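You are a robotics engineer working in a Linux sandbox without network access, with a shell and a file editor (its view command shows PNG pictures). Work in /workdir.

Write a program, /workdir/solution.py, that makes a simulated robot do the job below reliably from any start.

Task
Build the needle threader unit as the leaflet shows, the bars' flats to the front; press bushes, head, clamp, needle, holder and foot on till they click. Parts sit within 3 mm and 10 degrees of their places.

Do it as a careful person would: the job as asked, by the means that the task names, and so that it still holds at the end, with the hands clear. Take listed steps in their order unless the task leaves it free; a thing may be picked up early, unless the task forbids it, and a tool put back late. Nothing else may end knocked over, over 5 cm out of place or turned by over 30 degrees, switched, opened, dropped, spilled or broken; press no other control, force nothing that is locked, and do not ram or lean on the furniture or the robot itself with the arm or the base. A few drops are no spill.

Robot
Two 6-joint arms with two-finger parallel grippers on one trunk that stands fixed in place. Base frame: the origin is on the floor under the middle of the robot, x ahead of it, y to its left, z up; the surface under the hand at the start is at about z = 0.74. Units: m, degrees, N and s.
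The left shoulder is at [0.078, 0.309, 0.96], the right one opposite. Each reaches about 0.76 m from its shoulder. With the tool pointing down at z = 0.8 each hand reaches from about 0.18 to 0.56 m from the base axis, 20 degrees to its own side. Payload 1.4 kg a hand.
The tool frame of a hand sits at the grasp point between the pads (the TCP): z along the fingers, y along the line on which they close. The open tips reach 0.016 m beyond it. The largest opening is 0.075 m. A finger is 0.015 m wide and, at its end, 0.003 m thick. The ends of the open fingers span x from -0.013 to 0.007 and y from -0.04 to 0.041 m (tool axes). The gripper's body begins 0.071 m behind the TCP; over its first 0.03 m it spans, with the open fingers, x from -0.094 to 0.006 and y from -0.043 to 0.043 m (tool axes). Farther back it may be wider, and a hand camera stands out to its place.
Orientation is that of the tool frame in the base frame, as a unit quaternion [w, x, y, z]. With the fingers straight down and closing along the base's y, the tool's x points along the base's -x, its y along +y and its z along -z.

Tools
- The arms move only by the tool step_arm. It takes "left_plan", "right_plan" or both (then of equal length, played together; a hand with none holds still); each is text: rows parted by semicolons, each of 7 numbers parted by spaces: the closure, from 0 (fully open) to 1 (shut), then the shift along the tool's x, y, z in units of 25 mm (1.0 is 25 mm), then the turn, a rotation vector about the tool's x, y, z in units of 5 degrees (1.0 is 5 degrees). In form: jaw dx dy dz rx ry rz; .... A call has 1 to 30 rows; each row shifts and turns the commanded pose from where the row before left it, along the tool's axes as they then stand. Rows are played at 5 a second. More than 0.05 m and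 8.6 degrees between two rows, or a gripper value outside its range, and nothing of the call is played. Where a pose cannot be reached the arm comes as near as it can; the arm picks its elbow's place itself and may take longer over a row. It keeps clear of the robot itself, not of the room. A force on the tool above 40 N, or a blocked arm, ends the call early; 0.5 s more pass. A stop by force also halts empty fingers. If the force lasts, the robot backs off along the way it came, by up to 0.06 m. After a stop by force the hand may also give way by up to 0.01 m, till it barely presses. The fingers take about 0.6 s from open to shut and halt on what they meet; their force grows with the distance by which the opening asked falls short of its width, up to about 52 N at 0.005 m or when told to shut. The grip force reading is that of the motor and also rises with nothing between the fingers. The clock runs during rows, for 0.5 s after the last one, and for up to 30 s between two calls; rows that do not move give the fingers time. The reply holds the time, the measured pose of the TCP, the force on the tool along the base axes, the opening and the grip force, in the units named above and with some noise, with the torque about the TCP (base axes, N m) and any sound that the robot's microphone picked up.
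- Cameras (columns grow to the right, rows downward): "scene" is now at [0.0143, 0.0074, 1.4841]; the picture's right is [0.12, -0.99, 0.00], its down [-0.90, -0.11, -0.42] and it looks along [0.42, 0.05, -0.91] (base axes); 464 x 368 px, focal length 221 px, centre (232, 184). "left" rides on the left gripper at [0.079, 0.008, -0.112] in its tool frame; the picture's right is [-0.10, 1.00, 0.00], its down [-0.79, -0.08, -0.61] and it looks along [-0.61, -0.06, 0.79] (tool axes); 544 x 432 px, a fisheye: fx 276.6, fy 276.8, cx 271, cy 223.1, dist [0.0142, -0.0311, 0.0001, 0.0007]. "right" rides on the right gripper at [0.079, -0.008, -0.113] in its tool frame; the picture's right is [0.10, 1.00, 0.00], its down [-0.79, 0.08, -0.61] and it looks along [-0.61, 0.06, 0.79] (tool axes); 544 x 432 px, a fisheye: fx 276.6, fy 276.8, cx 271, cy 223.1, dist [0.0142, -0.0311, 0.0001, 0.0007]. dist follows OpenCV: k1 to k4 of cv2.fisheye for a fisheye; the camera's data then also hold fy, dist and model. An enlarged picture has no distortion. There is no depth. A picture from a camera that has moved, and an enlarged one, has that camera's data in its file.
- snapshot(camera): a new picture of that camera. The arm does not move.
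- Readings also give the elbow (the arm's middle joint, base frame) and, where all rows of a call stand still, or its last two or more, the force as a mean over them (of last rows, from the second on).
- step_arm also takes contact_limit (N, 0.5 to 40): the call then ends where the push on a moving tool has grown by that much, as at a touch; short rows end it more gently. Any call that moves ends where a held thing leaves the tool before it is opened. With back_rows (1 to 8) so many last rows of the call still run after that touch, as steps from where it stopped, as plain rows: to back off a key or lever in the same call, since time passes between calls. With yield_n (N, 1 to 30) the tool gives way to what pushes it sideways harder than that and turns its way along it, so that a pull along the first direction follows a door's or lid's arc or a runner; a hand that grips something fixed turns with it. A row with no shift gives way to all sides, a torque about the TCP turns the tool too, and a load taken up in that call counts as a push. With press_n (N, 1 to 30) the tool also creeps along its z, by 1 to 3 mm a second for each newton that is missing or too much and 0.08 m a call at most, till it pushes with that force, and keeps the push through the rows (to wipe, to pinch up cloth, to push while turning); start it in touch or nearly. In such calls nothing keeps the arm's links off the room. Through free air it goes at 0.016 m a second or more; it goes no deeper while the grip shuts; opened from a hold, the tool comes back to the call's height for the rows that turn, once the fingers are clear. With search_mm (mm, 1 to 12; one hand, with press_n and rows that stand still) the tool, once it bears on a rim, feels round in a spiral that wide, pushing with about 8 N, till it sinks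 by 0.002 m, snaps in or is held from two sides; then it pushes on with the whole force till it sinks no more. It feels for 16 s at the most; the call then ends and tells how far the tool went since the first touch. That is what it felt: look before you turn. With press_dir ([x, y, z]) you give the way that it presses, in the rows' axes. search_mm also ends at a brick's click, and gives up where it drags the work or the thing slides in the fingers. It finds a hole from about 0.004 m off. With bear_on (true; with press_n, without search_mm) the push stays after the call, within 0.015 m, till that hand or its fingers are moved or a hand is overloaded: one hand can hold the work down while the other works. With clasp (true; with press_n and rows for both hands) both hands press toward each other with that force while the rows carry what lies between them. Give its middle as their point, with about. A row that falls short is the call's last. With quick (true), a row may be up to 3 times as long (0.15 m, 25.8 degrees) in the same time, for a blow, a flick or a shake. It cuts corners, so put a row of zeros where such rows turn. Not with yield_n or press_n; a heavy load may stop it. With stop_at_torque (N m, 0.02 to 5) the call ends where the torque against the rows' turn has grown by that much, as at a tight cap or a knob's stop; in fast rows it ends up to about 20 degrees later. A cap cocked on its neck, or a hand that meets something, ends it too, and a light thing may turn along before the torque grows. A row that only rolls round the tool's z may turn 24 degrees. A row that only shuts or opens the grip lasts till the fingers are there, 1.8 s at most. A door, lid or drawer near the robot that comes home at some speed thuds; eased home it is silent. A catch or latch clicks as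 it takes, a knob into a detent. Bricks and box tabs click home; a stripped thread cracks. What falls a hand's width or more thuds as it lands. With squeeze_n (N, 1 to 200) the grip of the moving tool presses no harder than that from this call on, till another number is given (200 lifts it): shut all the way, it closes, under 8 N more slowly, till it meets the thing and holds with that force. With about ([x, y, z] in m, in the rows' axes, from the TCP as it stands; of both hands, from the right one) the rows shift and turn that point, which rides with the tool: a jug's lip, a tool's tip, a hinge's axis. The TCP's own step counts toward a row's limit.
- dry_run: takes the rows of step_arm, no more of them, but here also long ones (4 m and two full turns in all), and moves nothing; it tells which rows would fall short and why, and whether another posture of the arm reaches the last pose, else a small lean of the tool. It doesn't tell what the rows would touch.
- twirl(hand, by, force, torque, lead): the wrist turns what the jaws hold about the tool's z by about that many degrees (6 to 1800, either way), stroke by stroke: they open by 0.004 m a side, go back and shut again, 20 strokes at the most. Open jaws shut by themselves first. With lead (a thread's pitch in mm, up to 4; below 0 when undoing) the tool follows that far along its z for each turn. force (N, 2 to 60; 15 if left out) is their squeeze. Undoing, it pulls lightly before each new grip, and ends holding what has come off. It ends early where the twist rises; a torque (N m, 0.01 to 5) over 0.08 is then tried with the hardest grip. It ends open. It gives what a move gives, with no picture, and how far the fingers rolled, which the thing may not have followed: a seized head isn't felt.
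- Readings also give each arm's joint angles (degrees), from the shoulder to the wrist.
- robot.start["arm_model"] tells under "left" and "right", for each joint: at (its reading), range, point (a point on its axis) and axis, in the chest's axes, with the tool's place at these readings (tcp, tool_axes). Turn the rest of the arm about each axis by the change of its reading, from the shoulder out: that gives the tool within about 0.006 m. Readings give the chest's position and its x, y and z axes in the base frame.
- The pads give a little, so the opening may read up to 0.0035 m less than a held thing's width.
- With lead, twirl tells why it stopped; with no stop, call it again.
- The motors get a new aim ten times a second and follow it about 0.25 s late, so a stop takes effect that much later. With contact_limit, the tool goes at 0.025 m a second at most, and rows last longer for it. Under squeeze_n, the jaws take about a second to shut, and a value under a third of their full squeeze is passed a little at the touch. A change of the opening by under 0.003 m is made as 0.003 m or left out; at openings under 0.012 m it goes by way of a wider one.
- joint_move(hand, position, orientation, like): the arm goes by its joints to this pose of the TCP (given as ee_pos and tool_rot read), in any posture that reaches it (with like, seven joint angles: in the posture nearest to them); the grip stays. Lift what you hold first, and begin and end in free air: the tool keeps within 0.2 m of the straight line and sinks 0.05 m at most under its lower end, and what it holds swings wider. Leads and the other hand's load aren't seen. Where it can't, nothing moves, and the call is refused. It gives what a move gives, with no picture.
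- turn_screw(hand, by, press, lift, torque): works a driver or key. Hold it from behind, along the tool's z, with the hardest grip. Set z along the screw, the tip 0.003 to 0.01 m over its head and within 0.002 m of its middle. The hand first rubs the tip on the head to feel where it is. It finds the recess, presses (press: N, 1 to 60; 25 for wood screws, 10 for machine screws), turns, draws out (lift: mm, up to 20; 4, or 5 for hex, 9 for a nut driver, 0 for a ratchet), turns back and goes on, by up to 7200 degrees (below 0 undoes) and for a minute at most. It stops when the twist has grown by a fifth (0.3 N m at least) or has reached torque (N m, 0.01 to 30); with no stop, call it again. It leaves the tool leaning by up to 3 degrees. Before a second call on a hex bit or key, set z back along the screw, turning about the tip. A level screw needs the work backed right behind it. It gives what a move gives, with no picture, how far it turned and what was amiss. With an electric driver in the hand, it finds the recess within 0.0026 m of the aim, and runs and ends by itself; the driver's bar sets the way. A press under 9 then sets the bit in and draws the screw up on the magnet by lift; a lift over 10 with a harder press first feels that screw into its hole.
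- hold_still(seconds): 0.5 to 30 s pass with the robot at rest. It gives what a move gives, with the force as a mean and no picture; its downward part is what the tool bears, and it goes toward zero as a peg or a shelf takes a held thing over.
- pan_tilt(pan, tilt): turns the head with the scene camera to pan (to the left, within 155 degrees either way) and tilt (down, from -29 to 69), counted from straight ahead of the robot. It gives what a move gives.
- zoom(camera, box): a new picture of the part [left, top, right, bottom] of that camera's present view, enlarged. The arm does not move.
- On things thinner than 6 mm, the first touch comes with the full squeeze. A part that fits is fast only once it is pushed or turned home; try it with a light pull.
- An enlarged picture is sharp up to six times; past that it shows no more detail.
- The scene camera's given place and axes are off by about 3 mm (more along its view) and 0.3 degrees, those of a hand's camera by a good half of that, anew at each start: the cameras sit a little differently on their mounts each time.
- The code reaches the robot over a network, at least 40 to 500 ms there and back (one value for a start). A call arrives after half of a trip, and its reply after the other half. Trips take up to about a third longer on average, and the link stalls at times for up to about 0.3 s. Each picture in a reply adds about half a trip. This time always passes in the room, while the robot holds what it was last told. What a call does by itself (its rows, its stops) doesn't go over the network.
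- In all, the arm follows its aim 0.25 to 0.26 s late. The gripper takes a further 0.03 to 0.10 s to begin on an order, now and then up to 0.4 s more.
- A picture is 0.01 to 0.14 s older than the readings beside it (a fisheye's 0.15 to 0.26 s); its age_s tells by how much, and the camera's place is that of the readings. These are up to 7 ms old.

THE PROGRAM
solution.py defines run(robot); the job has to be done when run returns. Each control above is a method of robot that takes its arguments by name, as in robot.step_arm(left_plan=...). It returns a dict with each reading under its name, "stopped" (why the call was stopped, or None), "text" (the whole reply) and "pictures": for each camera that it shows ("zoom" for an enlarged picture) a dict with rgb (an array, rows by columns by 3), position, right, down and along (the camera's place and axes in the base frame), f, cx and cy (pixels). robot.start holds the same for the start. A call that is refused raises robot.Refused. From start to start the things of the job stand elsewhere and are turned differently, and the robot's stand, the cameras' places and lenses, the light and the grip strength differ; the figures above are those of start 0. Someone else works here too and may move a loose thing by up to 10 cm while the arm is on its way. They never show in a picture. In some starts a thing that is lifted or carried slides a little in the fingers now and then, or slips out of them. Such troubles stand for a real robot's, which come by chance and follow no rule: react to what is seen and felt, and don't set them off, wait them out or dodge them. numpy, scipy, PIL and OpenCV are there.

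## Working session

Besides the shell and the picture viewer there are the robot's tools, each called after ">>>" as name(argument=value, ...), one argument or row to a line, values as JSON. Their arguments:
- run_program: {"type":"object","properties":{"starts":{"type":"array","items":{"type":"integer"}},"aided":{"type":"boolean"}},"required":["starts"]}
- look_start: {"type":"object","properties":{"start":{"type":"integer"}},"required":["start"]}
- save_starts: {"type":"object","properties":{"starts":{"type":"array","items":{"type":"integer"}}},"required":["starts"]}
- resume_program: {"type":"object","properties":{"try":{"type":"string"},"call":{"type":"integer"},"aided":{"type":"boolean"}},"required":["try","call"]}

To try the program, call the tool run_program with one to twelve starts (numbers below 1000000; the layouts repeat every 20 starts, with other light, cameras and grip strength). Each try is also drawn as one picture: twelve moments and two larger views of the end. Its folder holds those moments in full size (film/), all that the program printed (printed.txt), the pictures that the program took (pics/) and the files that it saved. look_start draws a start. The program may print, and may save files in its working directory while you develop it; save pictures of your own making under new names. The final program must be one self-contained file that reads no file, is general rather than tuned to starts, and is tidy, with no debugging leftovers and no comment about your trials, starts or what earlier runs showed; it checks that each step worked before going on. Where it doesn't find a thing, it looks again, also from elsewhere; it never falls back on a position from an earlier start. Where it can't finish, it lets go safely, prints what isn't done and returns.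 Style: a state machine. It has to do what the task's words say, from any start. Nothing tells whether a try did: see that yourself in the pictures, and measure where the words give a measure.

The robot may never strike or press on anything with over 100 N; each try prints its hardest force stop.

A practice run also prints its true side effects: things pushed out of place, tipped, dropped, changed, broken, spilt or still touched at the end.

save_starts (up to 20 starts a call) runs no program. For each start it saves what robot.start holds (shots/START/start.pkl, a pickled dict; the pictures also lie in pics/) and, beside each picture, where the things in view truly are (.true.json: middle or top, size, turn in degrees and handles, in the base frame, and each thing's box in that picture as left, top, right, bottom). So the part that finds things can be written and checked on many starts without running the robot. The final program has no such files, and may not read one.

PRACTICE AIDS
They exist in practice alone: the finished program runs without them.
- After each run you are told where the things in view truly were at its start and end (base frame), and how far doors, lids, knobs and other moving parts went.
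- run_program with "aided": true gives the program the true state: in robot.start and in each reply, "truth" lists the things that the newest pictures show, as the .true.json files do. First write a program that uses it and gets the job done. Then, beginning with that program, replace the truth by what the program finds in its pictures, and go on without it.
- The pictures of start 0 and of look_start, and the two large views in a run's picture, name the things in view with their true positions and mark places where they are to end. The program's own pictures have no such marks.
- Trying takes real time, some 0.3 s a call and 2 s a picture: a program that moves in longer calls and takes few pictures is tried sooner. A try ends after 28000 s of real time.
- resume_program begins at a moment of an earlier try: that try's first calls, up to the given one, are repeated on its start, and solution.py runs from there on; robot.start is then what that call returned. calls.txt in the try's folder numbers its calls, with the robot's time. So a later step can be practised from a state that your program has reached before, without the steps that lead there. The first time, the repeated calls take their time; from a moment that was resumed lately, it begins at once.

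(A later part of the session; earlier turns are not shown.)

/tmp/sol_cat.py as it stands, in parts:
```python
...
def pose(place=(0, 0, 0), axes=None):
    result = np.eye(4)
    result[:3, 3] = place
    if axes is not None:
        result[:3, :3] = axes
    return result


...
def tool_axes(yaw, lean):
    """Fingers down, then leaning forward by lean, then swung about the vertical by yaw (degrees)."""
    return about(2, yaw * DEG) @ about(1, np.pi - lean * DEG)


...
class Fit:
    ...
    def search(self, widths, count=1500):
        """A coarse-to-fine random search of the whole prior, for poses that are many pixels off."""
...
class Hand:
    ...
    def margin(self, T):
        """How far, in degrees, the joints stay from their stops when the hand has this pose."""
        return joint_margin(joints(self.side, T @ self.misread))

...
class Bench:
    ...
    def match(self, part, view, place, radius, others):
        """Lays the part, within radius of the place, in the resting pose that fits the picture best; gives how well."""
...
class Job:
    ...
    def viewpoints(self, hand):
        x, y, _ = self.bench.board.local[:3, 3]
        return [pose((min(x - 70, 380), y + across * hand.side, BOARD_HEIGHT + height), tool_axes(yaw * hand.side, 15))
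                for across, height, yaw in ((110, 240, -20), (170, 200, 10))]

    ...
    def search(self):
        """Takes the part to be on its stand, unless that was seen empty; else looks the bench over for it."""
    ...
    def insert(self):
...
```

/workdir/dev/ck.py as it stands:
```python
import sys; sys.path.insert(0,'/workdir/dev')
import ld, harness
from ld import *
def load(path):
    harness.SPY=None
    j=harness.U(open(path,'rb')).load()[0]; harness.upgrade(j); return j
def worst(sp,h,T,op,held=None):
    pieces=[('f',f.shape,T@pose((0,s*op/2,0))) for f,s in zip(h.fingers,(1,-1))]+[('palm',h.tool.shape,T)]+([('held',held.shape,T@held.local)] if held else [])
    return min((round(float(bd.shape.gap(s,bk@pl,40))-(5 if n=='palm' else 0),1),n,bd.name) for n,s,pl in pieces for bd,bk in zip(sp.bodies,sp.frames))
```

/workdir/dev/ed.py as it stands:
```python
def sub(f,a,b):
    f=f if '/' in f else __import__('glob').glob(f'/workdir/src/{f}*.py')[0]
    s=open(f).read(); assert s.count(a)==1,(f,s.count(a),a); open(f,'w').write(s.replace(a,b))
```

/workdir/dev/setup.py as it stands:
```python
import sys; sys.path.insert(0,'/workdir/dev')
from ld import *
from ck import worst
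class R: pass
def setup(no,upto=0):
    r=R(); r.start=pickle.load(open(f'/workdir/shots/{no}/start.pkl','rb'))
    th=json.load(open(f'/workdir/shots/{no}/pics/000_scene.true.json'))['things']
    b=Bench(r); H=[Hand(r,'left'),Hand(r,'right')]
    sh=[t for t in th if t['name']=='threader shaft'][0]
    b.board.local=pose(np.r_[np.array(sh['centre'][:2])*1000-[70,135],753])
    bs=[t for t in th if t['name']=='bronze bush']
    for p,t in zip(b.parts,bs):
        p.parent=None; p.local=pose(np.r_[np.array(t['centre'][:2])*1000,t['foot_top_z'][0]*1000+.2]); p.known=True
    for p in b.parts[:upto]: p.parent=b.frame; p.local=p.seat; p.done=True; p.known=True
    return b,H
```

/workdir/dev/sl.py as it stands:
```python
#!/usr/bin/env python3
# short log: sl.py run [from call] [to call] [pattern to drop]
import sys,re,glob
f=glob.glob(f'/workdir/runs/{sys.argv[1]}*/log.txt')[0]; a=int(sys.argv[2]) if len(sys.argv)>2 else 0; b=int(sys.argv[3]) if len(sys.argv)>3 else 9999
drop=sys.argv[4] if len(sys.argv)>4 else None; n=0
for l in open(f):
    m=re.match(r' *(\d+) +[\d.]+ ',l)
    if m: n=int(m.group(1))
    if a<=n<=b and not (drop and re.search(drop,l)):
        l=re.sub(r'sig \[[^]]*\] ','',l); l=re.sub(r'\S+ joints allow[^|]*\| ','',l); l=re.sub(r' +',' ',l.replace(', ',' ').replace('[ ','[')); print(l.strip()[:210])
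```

```bash
cd /workdir && cat > /tmp/t.py <<'EOF'
import sys; sys.path.insert(0,'/workdir/dev')
from setup import *
for no in range(20):
    b,H=setup(no); j=type('J',(),dict(bench=b))
    out=[]
    for h in H:
        for g in Job.viewpoints(j,h):
            out.append(round(h.margin(g)))
    print(no,b.board.local[:2,3].round(),out)
EOF
python3 /tmp/t.py; grep -A1 -n "^2[0-2] \|^1[7-9] " runs/039_start439/raw.txt | cut -c1-200 | head -20
```

```text
0 [350.   5.] [23, 29, 23, 29]
1 [400. 105.] [24, 32, 16, 25]
2 [450.  55.] [23, 31, 17, 26]
3 [350. -45.] [22, 28, 23, 30]
4 [500. 105.] [23, 32, 12, 23]
5 [400.   5.] [23, 30, 23, 30]
6 [400. 105.] [24, 32, 16, 25]
7 [450.   5.] [21, 29, 20, 29]
8 [500.   5.] [21, 29, 20, 29]
9 [350. -45.] [22, 28, 23, 30]
10 [450. 105.] [23, 32, 12, 23]
11 [350. 155.] [22, 31, 13, 22]
12 [450.   5.] [21, 29, 20, 29]
13 [350. 105.] [23, 30, 19, 25]
14 [400. 155.] [23, 33, 10, 21]
15 [350.   5.] [23, 29, 23, 29]
16 [400. -45.] [21, 28, 24, 31]
17 [350. -45.] [22, 28, 23, 30]
18 [500. 105.] [23, 32, 12, 23]
19 [500. 155.] [23, 33, -13, 17]
33:17 step_arm 0000 0.00000 0.00000 0.00000 0.00000 0.00000; 0.40000 0.00000 0.00000 0.00000 0.00000 0.00000 0.00000; 0.40000 0.00000 0.00000 0.00000 0.00000 0.00000 0.00000'}
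34-   right joints allow a turn about the tool's z of: [130.0, -120.0]
35:18 hold_still {'seconds': 0.5}
36-   
37:19 zoom {'camera': 'right', 'box': [172, 160, 372, 360]}
38-   
39:20 step_arm 0000 0.00000 0.00000 0.00000 0.00000 0.00000; 0.81333 0.00000 0.00000 0.00000 0.00000 0.00000 0.00000; 0.81333 0.00000 0.00000 0.00000 0.00000 0.00000 0.00000'}
40-   right joints allow a turn about the tool's z of: [130.0, -120.0]
41:21 hold_still {'seconds': 0.5}
42-   
43:22 zoom {'camera': 'right', 'box': [172, 160, 372, 360]}
44-   
```

```bash
cd /workdir && cat > /tmp/e.py <<'EOF'
import sys; sys.path.insert(0,'dev')
from ed import sub
sub('s8', """        return [pose((min(x - 70, 380), y + across * hand.side, BOARD_HEIGHT + height), tool_axes(yaw * hand.side, 15))
                for across, height, yaw in ((110, 240, -20), (170, 200, 10))]
""", """        return [pose((min(x - 70, 380), max(y * hand.side + across, 10) * hand.side, BOARD_HEIGHT + height), tool_axes(yaw * hand.side, 15))
                for across, height, yaw in ((110, 240, -20), (170, 200, 10))]
""")
EOF
python3 /tmp/e.py; python3 /tmp/t.py | tail -6; python3 dev/sl.py 039_start423 156 232 'nudge|real' | cut -c1-190
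```

```text
14 [400. 155.] [23, 33, 17, 21]
15 [350.   5.] [23, 29, 23, 29]
16 [400. -45.] [21, 28, 24, 31]
17 [350. -45.] [22, 28, 23, 30]
18 [500. 105.] [23, 32, 12, 23]
19 [500. 155.] [23, 33, 12, 17]
156 265.9 fit Z all 0.59/1178 part 0.68/146 left [-0.0 0.2 0.1 -0.1 -0.0 -0.0] front bus [-0.1 0.0 0.2 0.0 -0.2 0.7]
156 265.9 true front bush [0.1 -0. 0.4] yaw 4/1 tilt 0/0
156 265.9 CHOOSE front bush
156 265.9 PLAN presser bar
156 265.9 APPROACH presser bar right (24 25) (24 25) at [419. -241. 750.]
162 288.2 fit W all 0.42/2190 part 0.56/240 right [-1.5 -0.2 0.3 -0.4 -0.2 0.4]
162 288.2 true presser bar [0.1 -0.1 -0.3] yaw 0/0 tilt 0/0
163 288.2 fit Z all 0.71/852 part 0.78/304 right [0.2 -0.1 -0.1 -0.0 0.1 -0.0]
163 288.2 true presser bar [0.1 -0.1 -0.3] yaw 0/0 tilt 0/0
163 288.2 GRASP presser bar
164 291.9 slide 35 miss [0.76 -0. 1.17 -0.28 -0.36 0.17] F [-0.1 -0.6 0.1] gap 20.8
164 291.9 settle [0.9 -0.1 1.2 -0.3 -0.4 0.2] 0 -> [0.9 -0.1 1.2 -0.3 -0.4 0.2]
165 294.5 slide 14 miss [0.09 -0.33 -0. -0.27 -0.18 -0.03] F [0.6 -0.6 -0.7] gap 20.8
165 294.5 settle [0.1 -0.4 0. -0.3 -0.2 -0. ] 0 -> [0.1 -0.4 0. -0.3 -0.2 -0. ]
166 294.5 fit Z all 0.72/680 part 0.80/348 right [-0.6 0.5 -0.4 0.0 0.1 -0.0]
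166 294.5 true presser bar [0.1 -0.1 -0.3] yaw 0/0 tilt 0/0
168 297.1 settle [0.5 -0.8 -0.4 -0.2 -0.3 -0.1] 2 -> [-0. 0.4 -0.4 -0.2 -0.3 0.1]
170 299.3 fit Z all 0.66/576 part 0.68/216 right [-0.1 0.8 -0.0 0.0 0.1 -0.1] presser b [-0.1 0.3 -0.0 -0.2 0.2 0.4]
170 299.3 true presser bar [-1.1 -0.7 -0.3] yaw 0/1 tilt 0/0
170 299.3 LIFT presser bar gap 5.6 off [ 52.87 -187.68 -25.8 ] tilt [0.22 0.16] yaw 0.4 hold [0.54 -0.09 -0.37 -0.14 -0.03 0.35]
171 303.2 slide 37 miss [-0.19 -0.93 2.83 -0.04 -0.25 -0.02] F [0.1 -0.1 -1. ] gap 5.6
171 303.2 CARRY presser bar gap 5.6 off [ 52.6 -186.69 8.37] tilt [0.47 0.12] yaw 0.4
173 310.4 fit W all 0.51/2119 part 0.47/199 right [1.2 -0.2 -0.7 0.3 -0.0 -0.2] presser b [-0.1 0.3 0.0 0.7 0.2 0.6]
173 310.4 true presser bar [-1.1 0.3 -0. ] yaw 0/1 tilt 0/1
173 310.4 alt part 0.48/276 [3.7 1.9 -5.2 1.1 -1.8 0.2]
174 310.4 fit Z all 0.53/1799 part 0.85/143 right [0.2 -0.2 0.5 -0.1 -0.1 -0.0] presser b [-0.8 -0.1 -0.3 -0.3 0.6 0.4]
174 310.4 MOVED presser bar [-2.2 -1.1 6. ] yaw 0/1 tilt 0/1 [364. -58. 951.]
174 310.4 alt part 0.85/142 [-0.9 -0.1 -0.2 -0.4 0.8 0.5]
174 310.4 ALIGN presser bar gap 5.6 off [0.11 0.81 83.84] tilt [-1.02 -0.55] yaw 1.1 hold [3.42 1.67 -5.89 0.58 -1.22 0.93]
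175 313.7 slide 3 miss [0.93 -0.72 0.81 -0.29 0.03 -0.09] F [-1.9 -1.4 -1.4] gap 5.6
176 314.9 settle [0.7 -1.5 -0.2 -0.3 0. -0.1] 1 -> [-0. -0.2 -0.3 -0. 0.2 -0.7]
177 314.9 fit Z all 0.53/1804 part 0.83/139 right [0.3 0.5 0.2 -0.1 -0.0 -0.0] presser b [-0.8 -0.1 -0.3 -0.3 0.6 0.4]
177 314.9 true presser bar [-1.6 -1.4 6.5] yaw -1/1 tilt 1/0
177 314.9 alt part 0.83/141 [-0.9 -0.1 -0.1 -0.4 0.8 0.5]
178 316.7 settle [0.5 -0.6 -0. 0. 0.2 -0.9] 1 -> [-0.1 0.3 -0.2 0.2 0.3 -1.4]
178 316.7 ENGAGE presser bar gap 5.6 off [0.94 0.39 82.52] tilt [-0.29 0.2 ] yaw 1.4
179 318.1 push depth 74.8 xy [-1.8 0.3] tilt [0.6 0.9] M [0. 0.01 0.01] F [-0.3 -0.7 0.2]
179 318.1 INSERT presser bar gap 5.6 off [-1.75 0.35 74.8 ] tilt [0.58 0.94] yaw 1.6
180 320.9 slide 15 miss [ 2.42 1.38 -12.02 -0.41 0.56 -0.43] F [-1.4 -0.6 5.8] gap 5.6
184 328.2 wiggle 0.5 depth 71.6 -> 71.6 [0.2 0.08 -0. ] F [-2.1 -2.4 4.1]
185 331.4 wiggle 1.2 depth 71.6 -> 71.4 [-0.52 1.07 -0.12] F [-1.9 -1.4 3.5]
186 334.5 wiggle 2 depth 71.4 -> 71.4 [0.36 -0.31 0.01] F [-2.7 -1.8 3.3]
186 334.5 BACK_OFF presser bar gap 5.6 off [-1.45 0.62 71.44] tilt [-0.51 -0.34] yaw 0.5
186 334.5 LIFT presser bar gap 5.6 off [-1.45 0.62 71.44] tilt [-0.51 -0.34] yaw 0.5 hold [3.43 1.68 -5.87 0.59 -1.25 0.94]
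187 337.3 slide 22 miss [-0.63 -0.44 -0.48 0.01 0.01 -0.09] F [-0.6 -1.4 -0.9] gap 5.6
187 337.3 CARRY presser bar gap 5.6 off [-0.8 1.04 93.48] tilt [-0.53 -0.33] yaw 0.6
189 339.1 fit W all 0.53/2130 part 0.51/248 right [-0.2 -0.2 -0.5 0.1 0.0 0.0] presser b [-0.0 0.0 -0.6 -0.1 0.2 0.2]
189 339.1 true presser bar [-2.1 -1.2 5.8] yaw -2/-0 tilt 2/0
189 339.1 alt part 0.47/290 [1.6 0.8 -3.9 0.1 -0.2 0.2]
190 339.1 fit Z all 0.52/1806 part 0.84/135 right [0.1 -0.2 0.4 -0.1 0.0 0.0] presser b [-1.0 -0.2 -0.3 -0.3 0.6 0.4]
190 339.1 true presser bar [-1.9 -1.2 5.9] yaw -2/0 tilt 2/0
190 339.1 alt part 0.85/136 [-1.1 -0.2 -0.1 -0.4 0.9 0.4]
190 339.1 ALIGN presser bar gap 5.6 off [-0.8 0.05 91.98] tilt [0.09 0.1 ] yaw 0.0 hold [3.25 1.61 -5.86 0.57 -1.22 0.91]
191 342.2 slide 9 miss [1.08 -0.31 1.03 0.19 -0.35 -0.06] F [-0.6 -0.8 0. ] gap 5.6
193 344.6 settle [1.6 -0.1 0.1 0.2 -0.3 -0.1] 2 -> [0.1 -0. -0.2 0.3 -0.1 0.5]
194 344.6 fit Z all 0.53/1826 part 0.83/142 right [0.1 -0.5 0.3 0.0 0.0 0.0] presser b [-1.0 -0.2 -0.3 -0.4 0.7 0.3]
194 344.6 true presser bar [-1.8 -0.5 6.6] yaw -2/-0 tilt 2/0
194 344.6 alt part 0.83/143 [-1.1 -0.3 -0.2 -0.4 0.9 0.3]
201 353.4 settle [-0.2 0.7 0.1 0.4 -0.1 0.6] 7 -> [0.3 -0.5 0.2 0.1 -0.3 1.2]
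201 353.4 ENGAGE presser bar gap 5.6 off [0.54 1.2 82.2 ] tilt [0.29 0.06] yaw -1.2
202 354.8 push depth 74.4 xy [-1. -0.4] tilt [1.2 0.8] M [0.02 0.01 -0.01] F [-1.7 -1.6 -0.2]
202 354.8 INSERT presser bar gap 5.6 off [-0.96 -0.38 74.39] tilt [1.16 0.83] yaw -1.1
203 357.6 slide 15 miss [ 1.41 0.21 -12.33 -0.44 0.53 -0.19] F [0.1 -0.5 6.4] gap 5.6
207 364.9 wiggle 0.5 depth 71.4 -> 71.3 [0.07 0.35 -0.01] F [-2.2 -2.1 2.1]
208 368.1 wiggle 1.2 depth 71.3 -> 71.4 [0.22 0.09 0.04] F [-3.1 -3. 3.6]
209 371.2 wiggle 2 depth 71.4 -> 71.4 [0.29 0.01 -0.03] F [-2. -2.3 3. ]
209 371.2 BACK_OFF presser bar gap 5.6 off [-0.11 0.86 71.35] tilt [-0.41 -0.23] yaw 0.2
209 371.2 LIFT presser bar gap 5.6 off [-0.11 0.86 71.35] tilt [-0.41 -0.23] yaw 0.2 hold [3.19 1.56 -5.91 0.54 -1.15 0.82]
210 374.0 slide 22 miss [-1.1 -0.67 -0.84 -0.14 0.15 0.05] F [-1.2 0.2 -1.5] gap 5.6
210 374.0 CARRY presser bar gap 5.6 off [1.29 1.8 93.86] tilt [-0.56 -0.37] yaw 0.2
212 375.8 fit W all 0.53/2129 part 0.50/248 right [-0.2 -0.0 -0.5 0.1 -0.0 0.0] presser b [-0.3 -0.1 -0.2 -0.3 0.6 0.2]
212 375.8 true presser bar [-2.7 -1.4 5.6] yaw -2/0 tilt 2/0
212 375.8 alt part 0.47/269 [-0.7 -0.2 -0.2 -0.5 1.0 0.2]
213 375.8 fit Z all 0.52/1807 part 0.84/135 right [0.1 0.2 0.3 -0.1 -0.0 -0.0] presser b [-1.1 -0.2 -0.3 -0.4 0.7 0.2]
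213 375.8 true presser bar [-2.1 -1.2 6.1] yaw -2/0 tilt 2/0
213 375.8 alt part 0.84/135 [-1.3 -0.3 -0.3 -0.4 0.9 0.2]
213 375.8 ALIGN presser bar gap 5.6 off [-0.64 -0.35 91.78] tilt [0.13 0.37] yaw 0.1 hold [3.08 1.53 -5.9 0.54 -1.14 0.72]
214 379.0 slide 9 miss [-0.18 -1.01 -2.44 0.03 0.17 -0.04] F [0.2 0.7 0.4] gap 5.6
216 381.4 settle [-0.7 -1.1 -3.4 0. 0.2 -0. ] 2 -> [0. -0.1 -0. 0.4 -0.3 -0.2]
217 381.4 fit Z all 0.52/1818 part 0.82/140 right [-0.1 0.1 0.2 0.0 -0.0 -0.0] presser b [-1.2 -0.3 -0.3 -0.4 0.8 0.2]
217 381.4 true presser bar [-1.7 -0.3 6.6] yaw -2/0 tilt 2/1
217 381.4 alt part 0.83/142 [-1.4 -0.4 -0.2 -0.5 1.0 0.2]
217 381.4 settle [0. 0.2 0.1 0.5 -0.3 -0.2] 0 -> [0. 0.2 0.1 0.5 -0.3 -0.2]
217 381.4 ENGAGE presser bar gap 5.6 off [0.83 0.54 82.3 ] tilt [0.26 0.54] yaw 0.2
218 383.3 push depth 75.2 xy [-1.3 0.3] tilt [1.1 1.2] M [0.02 -0.02 0. ] F [-0.5 -0.2 0.1]
218 383.3 INSERT presser bar gap 5.6 off [-1.34 0.3 75.16] tilt [1.14 1.21] yaw 0.3
219 386.1 slide 15 miss [ 0.98 1.28 -11.79 -0.24 0.6 -0.11] F [0. -0.3 6.4] gap 5.6
223 393.4 wiggle 0.5 depth 71.4 -> 71.5 [0.08 0.34 0.09] F [-2.1 -3.6 3.7]
224 396.6 wiggle 1.2 depth 71.5 -> 71.6 [0.56 -0.22 0.1 ] F [-1.7 -2.1 3. ]
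225 399.7 wiggle 2 depth 71.6 -> 71.6 [-0.25 0.69 -0.03] F [-1.7 -2.6 2.6]
225 399.7 BACK_OFF presser bar gap 5.6 off [-0.49 1.04 71.58] tilt [-0.47 -0.07] yaw 0.4
225 399.7 LIFT presser bar gap 5.6 off [-0.49 1.04 71.58] tilt [-0.47 -0.07] yaw 0.4 hold [3. 1.49 -5.93 0.5 -1.06 0.66]
226 402.5 slide 21 miss [-2.26 -0.17 -1.21 -0.25 0.23 0.22] F [-0.1 -1. -1.9] gap 5.6
226 402.5 CARRY presser bar gap 5.6 off [2.22 1.67 94.23] tilt [-0.7 -0.31] yaw 0.1
228 404.3 fit W all 0.53/2136 part 0.50/248 right [0.1 0.8 -0.6 0.0 0.0 -0.1] presser b [-0.2 -0.0 -0.3 -0.2 0.4 0.2]
228 404.3 true presser bar [-2.6 -1.3 6. ] yaw -3/0 tilt 2/0
228 404.3 alt part 0.50/255 [0.2 0.2 -0.5 -0.2 0.4 0.2]
229 404.3 fit Z all 0.53/1809 part 0.85/140 right [0.1 -0.1 0.3 -0.0 -0.0 0.0] presser b [-1.3 -0.3 -0.3 -0.4 0.8 0.2]
229 404.3 true presser bar [-2.1 -1.3 6.3] yaw -3/0 tilt 2/1
229 404.3 alt part 0.86/140 [-1.5 -0.4 0.1 -0.6 1.1 0.2]
229 404.3 ALIGN presser bar gap 5.6 off [-1.86 -1.64 90.55] tilt [0.28 0.61] yaw 0.2 hold [2.96 1.49 -5.91 0.49 -1.07 0.65]
230 407.4 slide 8 miss [0.33 -0.51 -2.43 0.14 0.1 -0.22] F [1.1 1.3 0.1] gap 5.6
```

```bash
cd /workdir && python3 - <<'EOF'
import cv2,numpy as np,glob
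ims=[]
for n in (173,189):
    im=cv2.imread(f'runs/039_start423/ov/{n:04d}.jpg')[::-1,::-1]; ims.append(cv2.resize(im[20:330,150:400],None,fx=2,fy=2,interpolation=cv2.INTER_CUBIC))
cv2.imwrite('/tmp/a.png',np.hstack(ims))
EOF
cat dev/slides.py | head -30; cat dev/slideeval.py | head -40
```

```text
#!/usr/bin/env python3
# held parts whose true place differs from the estimate, or whose hold has changed
import sys,re,glob
import numpy as np
for f in sorted(sum((glob.glob(f'/workdir/runs/{p}*/log.txt') for p in sys.argv[1:]),[])):
    state=''; last=None; hold=None
    for l in open(f):
        m=re.match(r' *(\d+) +[\d.]+ +(.*)',l)
        if not m: continue
        n,t=m.groups(); w=t.split()[0]
        if w.isupper() and w not in('MOVED','TROUBLE'): state=w; name=' '.join(t.split(' gap')[0].split()[1:])
        vec=lambda s:np.array(re.search(r'\[(.*?)\]',s).group(1).split(),float)
        if w in('LIFT','ALIGN') and 'hold' in t:
            h=vec(t.split(' hold [')[-1].join('[ '))
            if w=='ALIGN' and hold is not None and np.abs((h-hold)/[1.5,1.5,1.5,3,3,90]).max()>1: print(f[14:26],n,name,'hold changed',(h-hold).round(1))
            hold=h
        if w in('true','MOVED') and state in('CARRY','ALIGN','PRESS') and name in t:
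            e=vec(t)
            if np.abs(e).max()>2.6 and (last is None or last[0]!=name or np.abs(e-last[1]).max()>2): print(f[14:26],n,state,re.sub(' +',' ',t)[:80]); last=name,e
import pickle,glob,sys,numpy as np
R=sum((pickle.load(open(f,'rb')) for f in glob.glob(f'/tmp/slide_{sys.argv[1]}_*.pkl')),[])
old=lambda r:r['sb'][0]>r['sa'][0]+0.1+6/(r['sa'][1]+1)
def new(k,c): return lambda r:r['tb'][0]>r['ta'][0]+k+c/(min(r['ta'][1],r['tb'][1])+1)
rules={'old':old,'.1/3':new(.1,3),'.15/3':new(.15,3),'.15/6':new(.15,6),'.2/2':new(.2,2),'best':lambda r:r['eb']<r['ea']}
slid=lambda r:'204' in r['ck'] and r['name']=='presser bar'
for nm,rule in rules.items():
    print(nm,*[f"{d}: {sum((r['eb'] if rule(r) else r['ea'])>1.2 for r in R if r['d']==d and not slid(r))}/{sum(r['d']==d for r in R)}" for d in (0,2.5,7,3)])
rule=rules[sys.argv[2]]
import collections
print(collections.Counter((r['name'],r['d']) for r in R if (r['eb'] if rule(r) else r['ea'])>1.2))
for r in R:
    if slid(r) and r['d']==0 or (r['eb'] if rule(r) else r['ea'])>1.2 and (r['d']==0 or len(sys.argv)>3 and r['name'] in sys.argv[3:] and r['d']==7): print(r['ck'][:8],r['name'],r['d'],'e %.1f %.1f drop %.1f'%(r['ea'],r['eb'],r['drop']),*['%.2f/%d'%r[k] for k in('sa','sb','ta','tb')])
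```

View /tmp/a.png

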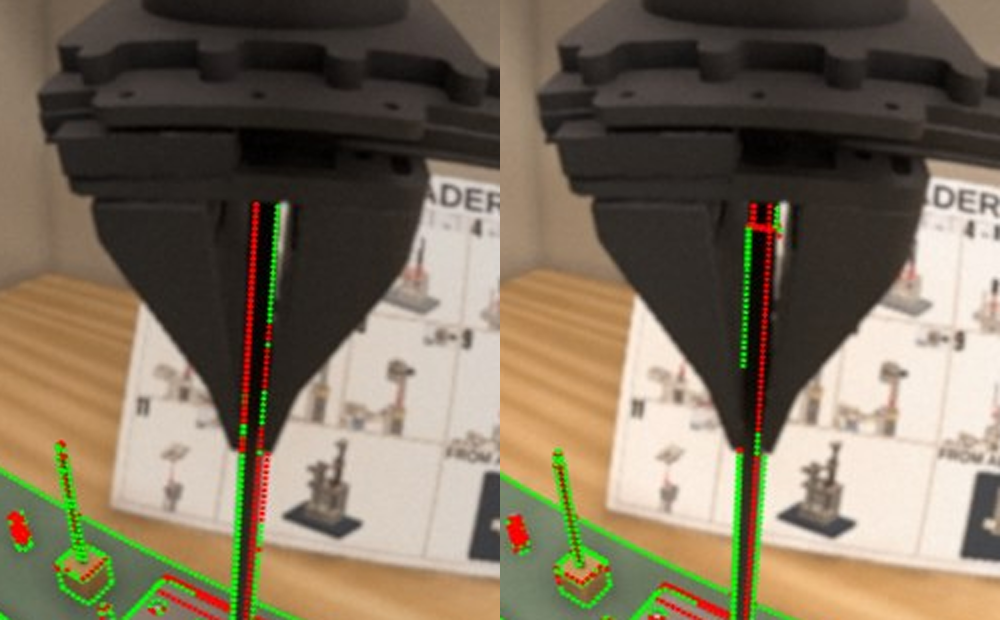

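```bash
cd /workdir && python3 dev/slides.py 033 034 035 036 038 039 | grep -v "needle \[" | cut -c1-130 | head -50; cat dev/slidetest.py
```

```text
036_start312 146 presser bar hold changed [-5.1 -3.2 -1.  -2.1  3.4  1.3]
036_start316 359 ALIGN MOVED needle bar [ 2.9 1.1 -2.3] yaw 1/0 tilt 1/1 [401. -55. 924.]
036_start316 395 needle bar hold changed [ 1.4  0.6 -1.6  0.1 -0.2  0.8]
036_start316 904 ALIGN true foot [ 2.7 -0.1 -1.2] yaw 1/0 tilt 1/1 
038_start419 300 CARRY true return spring [-0.4 0. -3. ] yaw -90/-90 tilt 0/1 
038_start419 300 return spring hold changed [ 0.1  0.1  2.6  0.2  0.6 -0. ]
039_start423 174 CARRY MOVED presser bar [-2.2 -1.1 6. ] yaw 0/1 tilt 0/1 [364. -58. 951.]
039_start423 174 presser bar hold changed [ 2.9  1.8 -5.5  0.7 -1.2  0.6]
039_start423 324 ALIGN MOVED presser bar [-2.9 -1.7 8.3] yaw -4/-0 tilt 5/3 [ 425. -244. 871.]
039_start426 658 CARRY true holder [-0.1 -0.3 -2.8] yaw 0/0 tilt 3/1 
039_start426 659 holder hold changed [ 0.9 -0.2 -3.   0.4 -2.  -0.3]
039_start429 187 needle bar hold changed [-2.  -0.8  1.9 -0.6  1.7 -0.6]
import sys,re; sys.path.insert(0,'/workdir/dev')
import ld
from ld import *
from ck import load
from scans import pics,get
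def cases(runs):
    for run in runs:
        calls,files=pics(run); shots=[int(c[0]) for c in calls if c[3] in('snapshot','zoom')]
        seen=set()
        for ck in sorted(glob.glob(run+'/ck/*_align_*')):
            n=int(ck.split('/')[-1][:4]); name=ck.split('_align_')[1]
            if n in shots and name not in seen: seen.add(name); yield ck,files[shots.index(n)],files[shots.index(n)-1]
out=[]
for ck,f,fw in cases(sorted(sum((glob.glob(f'/workdir/runs/031_start{p}') for p in sys.argv[2:]),[]))):
    j=load(ck); h,part=j.hand,j.part; view=View(get(f),h.camera); true=part.local; W=part.world()
    obst=j.bench.things()+h.screens
    for d,a in ((0,0),(2.5,0),(7,0),(3,4)):
        tip=pose([0,0,10]); start=tip@pose((0,0,0),about(1,a*DEG))@inverse(tip)@inverse(h.tool.local)@raised(W,d) if d else true
        part.local,part.cov=start,j.hold[1]
        steady=Fit([view],[part],obst,[part]); steady.solve(); A=part.local; sa=steady.support([part])
        part.local,part.cov=start,j.hold[1]+sliding_spread(start)+spread([0,0,float(sys.argv[1])],0)
        other=Fit([view],[part],obst,[part]); other.solve(); other.resample(); B=part.local; sb=other.support([part])
        step=step_between(A,B); tb=other.support([part],step); part.local=A; ta=steady.support([part],step)
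        err=lambda T:np.linalg.norm((T-true)[:3,3])
        out.append(dict(ck=ck[18:],name=part.name,d=d,a=a,ea=err(A),eb=err(B),sa=sa,sb=sb,ta=ta,tb=tb,drop=-step[2]))
pickle.dump(out,open('/tmp/slide_%s_%s.pkl'%(sys.argv[1],sys.argv[2]),'wb'))
```

```bash
cd /workdir && cat > dev/backs.py <<'EOF'
import sys,re,glob
import numpy as np
G={'rear bush':9,'front bush':9,'presser bar':78,'needle bar':78,'shaft':70,'presser spring':86.5,'return spring':47.5,'oil ring':52.5,'lever':25.5,'presser collar':52.5,'stop collar':17.5,'head':8.5,'clamp':8.5,'needle':7.7,'holder':8.5,'foot':5.5}
vec=lambda s:np.array(re.search(r'\[(.*?)\]',s).group(1).split(),float)
for f in sorted(sum((glob.glob(f'/workdir/runs/{p}*/log.txt') for p in sys.argv[1:]),[])):
    state=prev=''; e=None; rows=[]; yaw=''; last=''
    for l in open(f):
        m=re.match(r' *(\d+) +[\d.]+ +(.*)',l)
        if not m: continue
        n,t=m.groups(); w=t.split()[0]
        if w.isupper() and w not in('MOVED','TROUBLE'): prev,state=state,w; name=' '.join(t.split(' gap')[0].split()[1:])
        if w in('true','MOVED') and name in t and state in('CARRY','ALIGN'): e=vec(t); yaw=re.search(r'yaw (\S+)',t).group(1)
        if w=='BACK_OFF' and e is not None:
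            off=vec(t)
            if abs(off[1])>20: continue
            print(f[14:17],f[23:26],n,f'{name:14s}',prev[:3],'below gate %.1f'%(G[name]-off[2]),'xy',off[:2].round(1),'err',e,'yaw',yaw)
EOF
python3 dev/backs.py 036 038 039
```

```text
036 301 529 needle         ENG below gate -1.0 xy [ 0.5 -1.8] err [-0.8 -0.6 -1. ] yaw -2/-2
036 301 544 needle         ENG below gate -1.2 xy [ 0.  -1.7] err [-0.3 -0.9 -0.9] yaw 0/-0
036 301 559 needle         ENG below gate -1.1 xy [ 0.6 -1.7] err [ 0.  -0.6 -0.9] yaw 0/-0
036 302 701 holder         ENG below gate 1.1 xy [ 0.7 -1. ] err [0.5 0.3 0.5] yaw 0/0
036 308 644 clamp          ENG below gate -0.5 xy [2.9 0.2] err [0.7 0.2 0.3] yaw -1/-1
036 308 686 clamp          ENG below gate -0.4 xy [ 2.9 -0.6] err [ 0.2 -0.4  0.3] yaw -1/-1
036 309 515 clamp          ENG below gate 0.0 xy [0.4 0.3] err [ 0.2 -0.8 -0. ] yaw 2/1
036 316 111 front bush     PRE below gate 6.0 xy [-0.4  0.3] err [-0.1  0.4  0.2] yaw 11/-16
036 316 139 front bush     PRE below gate 5.9 xy [-0.3  0.3] err [ 0.3 -0.1 -0.6] yaw 11/-17
036 316 163 front bush     PRE below gate 5.9 xy [-0.2  0.3] err [0.7 0.2 0.5] yaw 11/-17
036 316 186 front bush     PRE below gate 5.7 xy [-0.4  0.3] err [ 0.3 -0.1  0. ] yaw 13/-15
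036 316 319 needle bar     ENG below gate -1.8 xy [4.2 2.7] err [ 2.2  0.8 -2.4] yaw 0/-1
036 316 334 needle bar     ENG below gate -2.2 xy [4.8 4.2] err [ 1.5  0.6 -2. ] yaw 1/1
036 316 350 needle bar     ENG below gate -2.2 xy [2.8 0.8] err [ 1.7  0.4 -1.7] yaw 1/0
036 316 370 needle bar     ENG below gate -2.0 xy [3.8 3.2] err [ 2.9  1.1 -2.3] yaw 1/0
036 316 391 needle bar     ENG below gate -2.1 xy [2.3 1.6] err [ 2.6  0.5 -1.8] yaw 0/-1
036 316 813 needle         ENG below gate -0.9 xy [0.1 2.3] err [ 0.7  1.3 -1. ] yaw 1/0
036 317 456 head           ENG below gate -0.1 xy [0.6 1.6] err [ 0.1  0.2 -0.4] yaw 1/1
038 413 520 head           ENG below gate -0.0 xy [ 0.1 -4.6] err [ 0.8 -1.5 -0.9] yaw 11/-1
038 413 541 head           ENG below gate 0.0 xy [ 0.1 -2.4] err [ 1.3  0.6 -0.1] yaw 10/-1
038 415 514 head           ENG below gate 1.0 xy [-0.3 -1.9] err [0.7 1.3 0.3] yaw 13/1
038 419 479 head           ENG below gate 0.5 xy [ 0.2 -2.4] err [0.2 0.3 0.2] yaw 0/-0
038 419 497 head           ENG below gate 0.8 xy [ 0.  -2.6] err [-0.6  1.   0.9] yaw 2/1
039 422 585 head           ENG below gate 1.1 xy [-0.1 -1.4] err [ 0.4  0.  -0.5] yaw -1/-1
039 422 611 head           ENG below gate 0.9 xy [-0.7 -2.4] err [ 0.4  0.  -0.4] yaw 1/0
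039 422 671 clamp          ENG below gate 0.0 xy [0.5 0.6] err [ 0.3 -0.1  0.1] yaw 1/1
039 422 731 needle         ENG below gate 0.0 xy [3.2 0.6] err [ 0.8 -0.3 -0.1] yaw -1/-1
039 423 186 presser bar    INS below gate 6.6 xy [-1.4  0.6] err [-1.6 -1.4  6.5] yaw -1/1
039 423 209 presser bar    INS below gate 6.7 xy [-0.1  0.9] err [-1.8 -0.5  6.6] yaw -2/-0
039 423 225 presser bar    INS below gate 6.4 xy [-0.5  1. ] err [-1.7 -0.3  6.6] yaw -2/0
039 423 246 presser bar    INS below gate 6.7 xy [0.6 0.1] err [-1.9 -0.7  6. ] yaw -2/0
039 423 266 presser bar    INS below gate 6.6 xy [-0.  -0.2] err [-1.9 -1.2  6.6] yaw -3/1
039 434 658 foot           ENG below gate 0.2 xy [ 1.  -0.2] err [ 1.7  0.3 -0.4] yaw -2/-2
039 434 677 foot           ENG below gate 0.2 xy [0.7 0.3] err [ 1.4  0.  -0.7] yaw -1/-0
039 438 486 head           ENG below gate 1.1 xy [ 0.4 -2.8] err [-0.   0.4 -0.3] yaw 0/-1
039 438 503 head           ENG below gate 1.0 xy [-0.1 -1.8] err [ 0.2 -0.1  0.2] yaw 1/-0
039 438 519 head           ENG below gate 0.9 xy [ 0.1 -0.9] err [-0.1  0.1  0. ] yaw 1/1
039 438 539 head           ENG below gate -0.0 xy [-0.  -5.2] err [ 0.3 -0.8 -0. ] yaw 0/-1
```

```bash
cd /workdir && python3 dev/sl.py 039_start438 466 563 'nudge|real|alt |fit W|CARRY|LIFT|slide' | sed 's/ presser b.*//' | cut -c1-150 | grep -v "settle\|fit Z" | head -60
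```

```text
466 835.1 true head [-1. -0.5 -0.1] yaw 0/-1 tilt 0/0
469 845.8 true head [-0.1 0.2 -0.2] yaw 1/-0 tilt 0/0
470 845.8 true head [-0.1 0.6 0.1] yaw 1/0 tilt 0/0
470 845.8 ALIGN head gap 7.5 off [-1.57 0.08 22.04] tilt [0.27 -0.29] yaw 0.8 hold [-0.12 -1.18 0.37 0.95 0.28 1.29]
475 853.0 true head [-0. 0.4 -0.3] yaw 0/-1 tilt 1/1
480 859.8 ENGAGE head gap 7.5 off [1.12 -0.82 12.82] tilt [0.62 -0.4 ] yaw -1.0
481 861.2 push depth 8.7 xy [-0. -0.4] tilt [1.2 -0.4] M [0.03 -0.04 -0.03] F [-2.5 0.1 1. ]
482 862.7 push depth 8.3 xy [-0.1 -0.7] tilt [1.3 -0.4] M [0.01 0. 0.01] F [-2.5 1.3 1.8]
483 864.1 push depth 7.6 xy [-0.2 -0.8] tilt [1.4 -0.3] M [0.02 0. 0.04] F [-4.3 0.5 1.1]
484 867.3 wiggle 0.5 depth 7.6 -> 7.4 [-0.71 -0.83 -0.31] F [-3.3 1.1 2.4]
485 870.5 wiggle 1.2 depth 7.4 -> 7.1 [0.16 -0.41 -0.23] F [-5.4 1. 2.1]
486 873.7 wiggle 2 depth 7.1 -> 7.4 [0.95 0.11 0.23] F [-5.5 0.2 2.9]
486 873.7 BACK_OFF head gap 7.5 off [0.44 -2.83 7.41] tilt [1.68 0.08] yaw -1.1
489 878.5 true head [-0.5 -0. -0.1] yaw 1/-0 tilt 1/1
490 878.5 true head [-0.6 0.4 0.1] yaw 1/-0 tilt 1/1
490 878.5 ALIGN head gap 7.5 off [0.99 1.32 21.04] tilt [0.35 -0.45] yaw 0.3 hold [0.09 -1.2 0.43 0.84 1.08 0.92]
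495 885.5 true head [0.2 -0.1 0.2] yaw 1/-0 tilt 0/1
497 888.8 ENGAGE head gap 7.5 off [0.75 -1.09 13.62] tilt [-1.07 0.08] yaw 0.2
498 890.2 push depth 8.8 xy [0. 0.] tilt [-0.5 -0.1] M [0. 0.01 -0.01] F [-3.3 -0.1 1. ]
499 891.6 push depth 7.8 xy [0.4 -0.1] tilt [-0.3 -0.1] M [-0.03 -0.06 -0.03] F [-5.1 2.2 1.4]
500 893.0 push depth 7.8 xy [0.6 0.4] tilt [-0.3 0. ] M [0.03 -0.06 -0.04] F [-2.7 0.1 2.3]
501 896.2 wiggle 0.5 depth 7.8 -> 7.5 [-0.09 -0.07 -0.31] F [-4.9 0.8 3.1]
502 899.5 wiggle 1.2 depth 7.5 -> 7.6 [-0.74 -1.25 0.15] F [-1.4 0.9 4.4]
503 902.7 wiggle 2 depth 7.6 -> 7.5 [0. -0.14 -0.17] F [-0.7 0.6 4.3]
503 902.7 BACK_OFF head gap 7.5 off [-0.12 -1.79 7.5 ] tilt [-0.12 0.21] yaw 0.1
506 907.2 true head [0.4 -0.9 -0.7] yaw 0/-1 tilt 0/0
507 907.2 true head [0.3 -0.3 -0.7] yaw 0/-0 tilt 0/0
507 907.2 ALIGN head gap 7.5 off [0.11 -0.03 21.78] tilt [0.19 -0.04] yaw 0.3 hold [-0.14 -0.58 0.6 1.09 0.22 2.39]
510 911.8 true head [-0.1 0.2 -0.4] yaw 1/1 tilt 1/1
512 913.8 true head [-0.1 0.1 0. ] yaw 1/1 tilt 0/0
513 915.7 ENGAGE head gap 7.5 off [1.17 -1.26 13.66] tilt [0.34 0.05] yaw 1.0
514 917.1 push depth 8.7 xy [0.3 -0.2] tilt [1. -0.2] M [-0.05 0. -0.01] F [-3.5 1.5 0.6]
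515 918.5 push depth 8.6 xy [0.3 -0. ] tilt [1. -0.1] M [-0.01 0.03 0. ] F [-0.6 0.1 2.2]
516 919.9 push depth 7.8 xy [0.1 -0.4] tilt [1.1 -0.1] M [0.01 0. 0.04] F [-2. 0.4 3.5]
517 923.2 wiggle 0.5 depth 7.8 -> 7.6 [-0.22 -0.52 -0.15] F [-3.8 0.5 2.6]
518 926.4 wiggle 1.2 depth 7.6 -> 7.5 [0.01 0.82 -0.1 ] F [-2.6 1.3 3.3]
519 929.6 wiggle 2 depth 7.5 -> 7.6 [0.02 0.13 0.03] F [-0.8 1.6 3.3]
519 929.6 BACK_OFF head gap 7.5 off [0.14 -0.91 7.57] tilt [1.33 0.1 ] yaw 1.1
522 933.9 true head [0.2 -0.7 -0.3] yaw 0/-1 tilt 0/0
523 933.9 true head [0.1 0.1 -0.1] yaw 0/-0 tilt 0/0
523 933.9 ALIGN head gap 7.5 off [1.22 0.63 20.24] tilt [0.22 -0.38] yaw 0.2 hold [-0.12 -0.76 0.49 1.17 0.16 2.67]
525 937.4 true head [-0. -0.6 0.1] yaw 0/-0 tilt 0/0
529 941.7 true head [-0.4 -0.1 -0.3] yaw 0/-0 tilt 0/0
532 944.9 true head [0.3 -0.8 -0. ] yaw 0/-1 tilt 0/0
533 946.8 ENGAGE head gap 7.5 off [0.8 -1.49 13.65] tilt [-0.28 0.51] yaw -0.9
534 948.2 push depth 9.6 xy [-0.2 -0.9] tilt [0.3 0.4] M [0.04 -0.01 -0.01] F [0.5 0.2 2.5]
535 949.6 push depth 9.6 xy [0.3 -0. ] tilt [0.3 0.4] M [0.01 0.01 -0.01] F [-3.5 1.1 2.4]
536 951.0 push depth 9.6 xy [-0.1 -1.2] tilt [0.3 0.5] M [0.03 0.01 0.01] F [-1.2 0.2 3.7]
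537 954.2 wiggle 0.5 depth 9.6 -> 9.4 [0.2 -0.81 -0.26] F [-3. 1.2 4.6]
538 957.5 wiggle 1.2 depth 9.4 -> 9.4 [-0.12 -0.31 0.05] F [-3.6 1.5 3.6]
539 960.7 wiggle 2 depth 9.4 -> 9.5 [0.24 0.52 0.03] F [-2.6 1.2 3.8]
539 960.7 BACK_OFF head gap 7.5 off [-0.05 -5.17 8.51] tilt [0.48 1.01] yaw -0.9
542 964.9 true head [0.7 1.1 0.1] yaw 1/-0 tilt 0/0
543 964.9 true head [0.6 1.2 -0. ] yaw 1/0 tilt 0/0
543 964.9 ALIGN head gap 7.5 off [-0.21 -0.57 22.11] tilt [0.02 -0.05] yaw 0.8 hold [-0.2 -2.37 -0.13 1.07 0.29 3.33]
546 969.5 true head [-0.2 1.4 0.9] yaw -1/-1 tilt 1/0
549 972.5 true head [-0.2 1.1 0.8] yaw -1/-1 tilt 0/0
551 975.6 ENGAGE head gap 7.5 off [0.42 -1.16 12.78] tilt [0.09 -0.15] yaw -0.9
552 977.0 push depth 7.8 xy [-0.7 -1.6] tilt [0.8 -0.1] M [-0.02 0.03 0.01] F [-1.3 0.4 0.8]
553 978.4 push depth 7.8 xy [-0.3 -0.7] tilt [0.8 -0.1] M [-0.01 0.01 0. ] F [-2.7 -0.6 1.6]
```

```bash
cd /workdir && python3 dev/sl.py 039_start438 553 563 'nudge|real|alt |fit W|CARRY|LIFT|slide' | cut -c1-130 | grep -v "settle\|fit Z"; for p in head clamp needle holder foot; do echo -n "$p: "; grep -h " PRESS $p gap" runs/03[689]*/log.txt | sed 's/.*off \[\([^]]*\)\].*/\1/' | awk '{printf "%.1f ",$3}'; echo; done; for f in runs/03[689]*/log.txt; do echo -n "$(grep -m1 'APPROACH head' $f | awk '{print substr($5,1,1) $6}')$(grep -c 'BACK_OFF head' $f)/$(grep -m1 -A6 'ENGAGE head' $f | grep -c wiggle) "; done
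```

```text
553 978.4 push depth 7.8 xy [-0.3 -0.7] tilt [0.8 -0.1] M [-0.01 0.01 0. ] F [-2.7 -0.6 1.6]
554 979.8 push depth 6.9 xy [-0.6 -1.4] tilt [1. 0.1] M [0.02 0.01 0. ] F [-4.2 0.8 2.4]
555 983.0 wiggle 0.5 depth 6.9 -> 6.9 [0.15 -1.87 -0.1 ] F [-3.3 0.4 1.9]
556 986.3 wiggle 1.2 depth 6.9 -> 6.9 [0.14 1. 0.01] F [-2.5 -0.1 2.9]
557 989.5 wiggle 2 depth 6.9 -> 6.8 [0.11 -0.3 -0.1 ] F [-1.6 0.3 3.2]
557 989.5 PRESS head gap 7.5 off [-0.22 -3.42 6.82] tilt [0.97 0.45] yaw -1.0
558 990.9 push depth 4.3 xy [-1. -1.4] tilt [1. -0.1] M [-0.07 0.02 0.01] F [0.4 -1.1 10.9]
559 992.5 !! step_arm None heard: snap
559 992.5 push depth -1.1 xy [-0.6 -0.4] tilt [1.5 -0.2] M [-0.07 0.01 -0.01] F [0.2 0. 12.8]
560 993.7 push depth -1.0 xy [-0.5 -1.9] tilt [1.6 0.2] M [0.04 0.04 0.02] F [-0.1 0. 2.5]
560 993.7 RELEASE head gap 7.5 off [-0.54 -2.64 -0.94] tilt [1.56 0.16] yaw -1.0
562 998.3 CHECK head
563 998.3 true head [0.1 -0.7 -0.3] yaw -1/-1 tilt 0/0
563 998.3 CHOOSE head
563 998.3 PLAN clamp
563 998.3 APPROACH clamp left (0 35) (0 35) at [436. -27. 757.]
head: 5.7 6.5 5.7 6.8 5.9 6.5 6.2 6.5 6.7 6.2 6.2 6.4 6.3 3.4 5.5 7.2 5.2 6.0 6.3 6.2 5.7 6.1 5.6 5.7 6.5 6.8 
clamp: 1.6 2.2 1.9 2.0 1.5 1.4 1.4 3.1 1.8 2.2 1.7 2.4 2.3 1.3 1.4 1.5 1.8 1.1 2.1 1.4 1.2 1.6 1.8 1.5 1.9 
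needle: 3.3 2.6 2.9 2.4 3.0 3.2 3.2 3.2 3.0 3.3 2.7 2.9 3.1 2.1 1.6 2.7 2.8 3.4 1.9 3.4 3.2 2.3 2.6 
holder: 6.0 7.0 6.5 6.5 5.1 6.1 6.1 7.1 6.2 6.1 5.8 5.4 6.1 6.1 7.2 7.0 5.6 6.1 5.6 5.7 6.3 5.9 7.1 
foot: 1.7 1.5 1.2 0.4 0.8 1.9 1.4 4.1 0.7 1.7 3.7 0.8 2.5 2.3 2.2 0.8 0.7 2.0 1.2 0.6 1.6 0.7 2.1 0.7 1.3 0.6 2.1 1.9 1.2 1.8 1.8 1.7 
l(-90,0/1 l(-90,0/3 l(-90,0/1 0/0 l(-90,0/3 r(90,0/1 l(-90,0/3 l(-90,0/3 l(-90,0/3 l(-90,0/3 r(90,0/3 r(90,1/3 0/0 l(-90,2/3 l(-90,1/3 l(-90,2/3 l(-90,2/3 r(90,0/1 l(-90,0/3 l(-90,0/3 r(90,0/3 l(-90,0/1 l(-90,0/3 l(-90,0/2 l(-90,0/1 r(90,0/3 l(-90,4/3 0/0 
```

```bash
cd /workdir && python3 dev/sl.py 039_start426 205 298 'nudge|real|alt |fit |settle|true' | cut -c1-150 | grep -n "!!\|CHOOSE\|PRESS\|RELEASE\|INSERT\|CHECK\|APPROACH\|GRASP\|LIFT\|push"; python3 dev/sl.py 039_start423 376 416 'nudge|real|alt |fit |settle|true' | cut -c1-150 | grep "!!\|CHOOSE\|PRESS\|RELEASE\|INSERT\|CHECK\|APPROACH\|GRASP\|LIFT"; grep -c "heard:.*pop" runs/03[1-9]*/log.txt | grep -v ":0"
```

```text
1:205 384.7 push depth 7.4 xy [-0.4 0.6] tilt [0.9 -0.3] M [0.02 0.05 0.03] F [-1.8 0. 2.1]
2:206 386.3 push depth 7.3 xy [-0.8 -0.1] tilt [0.8 -0.4] M [0.02 0.02 0.01] F [-1.7 -0.5 2.2]
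3:207 387.9 push depth 2.9 xy [-0.9 -0.6] tilt [1.2 -0.5] M [0.03 0.03 -0.05] F [-0.9 1.1 1.6]
4:207 387.9 INSERT front bush gap 14.7 off [-0.88 -0.57 2.91] tilt [1.18 -0.52] yaw -28.6
7:209 392.2 PRESS front bush gap 14.7 off [-0.28 0.31 1.43] tilt [0.11 -0.01] yaw -29.9
8:210 393.9 push depth 1.0 xy [-1.5 -1.9] tilt [0.3 0.2] M [-0.07 0.02 -0.02] F [0.4 0.5 10.7]
9:211 395.7 push depth 0.9 xy [-1.2 -1.2] tilt [0.3 0.2] M [0.01 0. 0. ] F [-0.1 0.7 15. ]
10:212 398.1 !! step_arm None heard: snap
11:212 398.1 push depth -0.3 xy [-1. -1.2] tilt [0.4 0.3] M [-0.04 -0.06 0.03] F [0.3 0.2 14.5]
12:213 399.4 push depth 0.1 xy [-0.5 -0.5] tilt [0.2 0.1] M [-0.03 -0.12 0.08] F [-1.7 -0.3 1.7]
13:213 399.4 RELEASE front bush gap 14.8 off [-0.5 -0.51 0.13] tilt [0.24 0.08] yaw -30.0
15:215 404.5 CHECK front bush
16:216 404.5 CHOOSE front bush
18:216 404.5 APPROACH presser bar left (-24 40) (-24 40) at [468. -93. 753.]
19:221 414.6 GRASP presser bar
22:230 430.3 LIFT presser bar gap 5.7 off [ 53.03 -187.92 -25.8 ] tilt [-0.08 0.34] yaw -0.4 hold [1.14 -1.11 0.02 -0.51 -0.36 -0.82]
28:246 460.9 push depth 77.0 xy [0.3 0.7] tilt [0.7 -1.1] M [0. 0.01 0.02] F [-0.3 -0.1 0.3]
29:247 462.5 push depth 77.0 xy [0.3 0.7] tilt [0.8 -1.1] M [-0.03 0.03 0.02] F [-2.5 0.4 1.1]
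30:248 464.1 push depth 76.1 xy [-0.6 -1.2] tilt [0.9 -1.1] M [-0.02 0.08 -0.01] F [-2.5 0.7 1.8]
32:249 467.4 INSERT presser bar gap 5.7 off [-0.43 -1.61 71.51] tilt [1.33 -1.17] yaw -1.4
38:254 482.2 RELEASE presser bar gap 5.7 off [-1.13 -1.43 0.14] tilt [-0.07 0.07] yaw -0.1
40:256 487.0 CHECK presser bar
41:257 487.0 CHOOSE presser bar
43:257 487.0 APPROACH needle bar left (-16 40) (-16 40) at [468. -28. 753.]
44:262 499.5 GRASP needle bar
47:269 512.1 LIFT needle bar gap 5.7 off [ 72.07 -122.74 -25.8 ] tilt [-0.42 0.25] yaw 0.0 hold [1.17 -0.79 1.72 -0.56 -0.94 -0.3 ]
53:280 535.1 push depth 77.0 xy [-0.9 -1. ] tilt [0.9 -0.5] M [0. 0.01 0. ] F [-0.4 0.8 0.4]
54:281 536.7 push depth 76.3 xy [-0.6 -0.3] tilt [0.9 -0.5] M [0. -0.02 0.02] F [-0.4 -0.2 0.4]
55:282 538.3 push depth 72.9 xy [-0.2 -0.3] tilt [1.2 -0.7] M [-0.02 0. 0.03] F [0.1 0.5 0.4]
56:282 538.3 INSERT needle bar gap 5.7 off [-0.22 -0.34 72.93] tilt [1.2 -0.73] yaw -0.2
61:287 552.9 !! step_arm None heard: pop
66:293 567.8 RELEASE needle bar gap 5.7 off [-0.36 0.1 7.11] tilt [0.33 -0.08] yaw -0.1
67:294 569.4 !! step_arm None heard: snap
69:295 572.9 CHECK needle bar
70:296 572.9 CHOOSE needle bar
72:296 572.9 APPROACH shaft left (-8 35) (-8 35) at [468. 242. 753.]
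379 656.2 RELEASE presser bar gap 5.6 off [1.39 0.9 5.98] tilt [-0.59 -0.35] yaw 0.1
381 661.4 CHECK presser bar
382 661.4 CHOOSE presser bar
382 661.4 APPROACH needle bar right (16 40) (16 40) at [419. -176. 750.]
387 671.8 GRASP needle bar
397 686.0 LIFT needle bar gap 5.6 off [ 71.95 -122.86 -25.79] tilt [-0.02 0.03] yaw -0.1 hold [0.27 -0.09 -0.7 -0.05 -0.04 0.25]
408 704.8 INSERT needle bar gap 5.6 off [-0.14 -0.25 73.59] tilt [0.99 1.15] yaw -0.1
413 718.6 !! step_arm None heard: pop
413 718.6 RELEASE needle bar gap 5.6 off [-0.29 -0.41 0.74] tilt [0.13 0.28] yaw -0.2
414 720.0 !! step_arm None heard: snap
415 723.2 CHECK needle bar
416 723.2 CHOOSE needle bar
416 723.2 APPROACH shaft right (32 50) (32 50) at [418. 94. 750.]
runs/031_start200/log.txt:1
runs/031_start206/log.txt:1
runs/031_start207/log.txt:1
runs/031_start215/log.txt:1
runs/036_start308/log.txt:1
runs/036_start310/log.txt:1
runs/036_start316/log.txt:1
runs/039_start423/log.txt:1
runs/039_start426/log.txt:1
```

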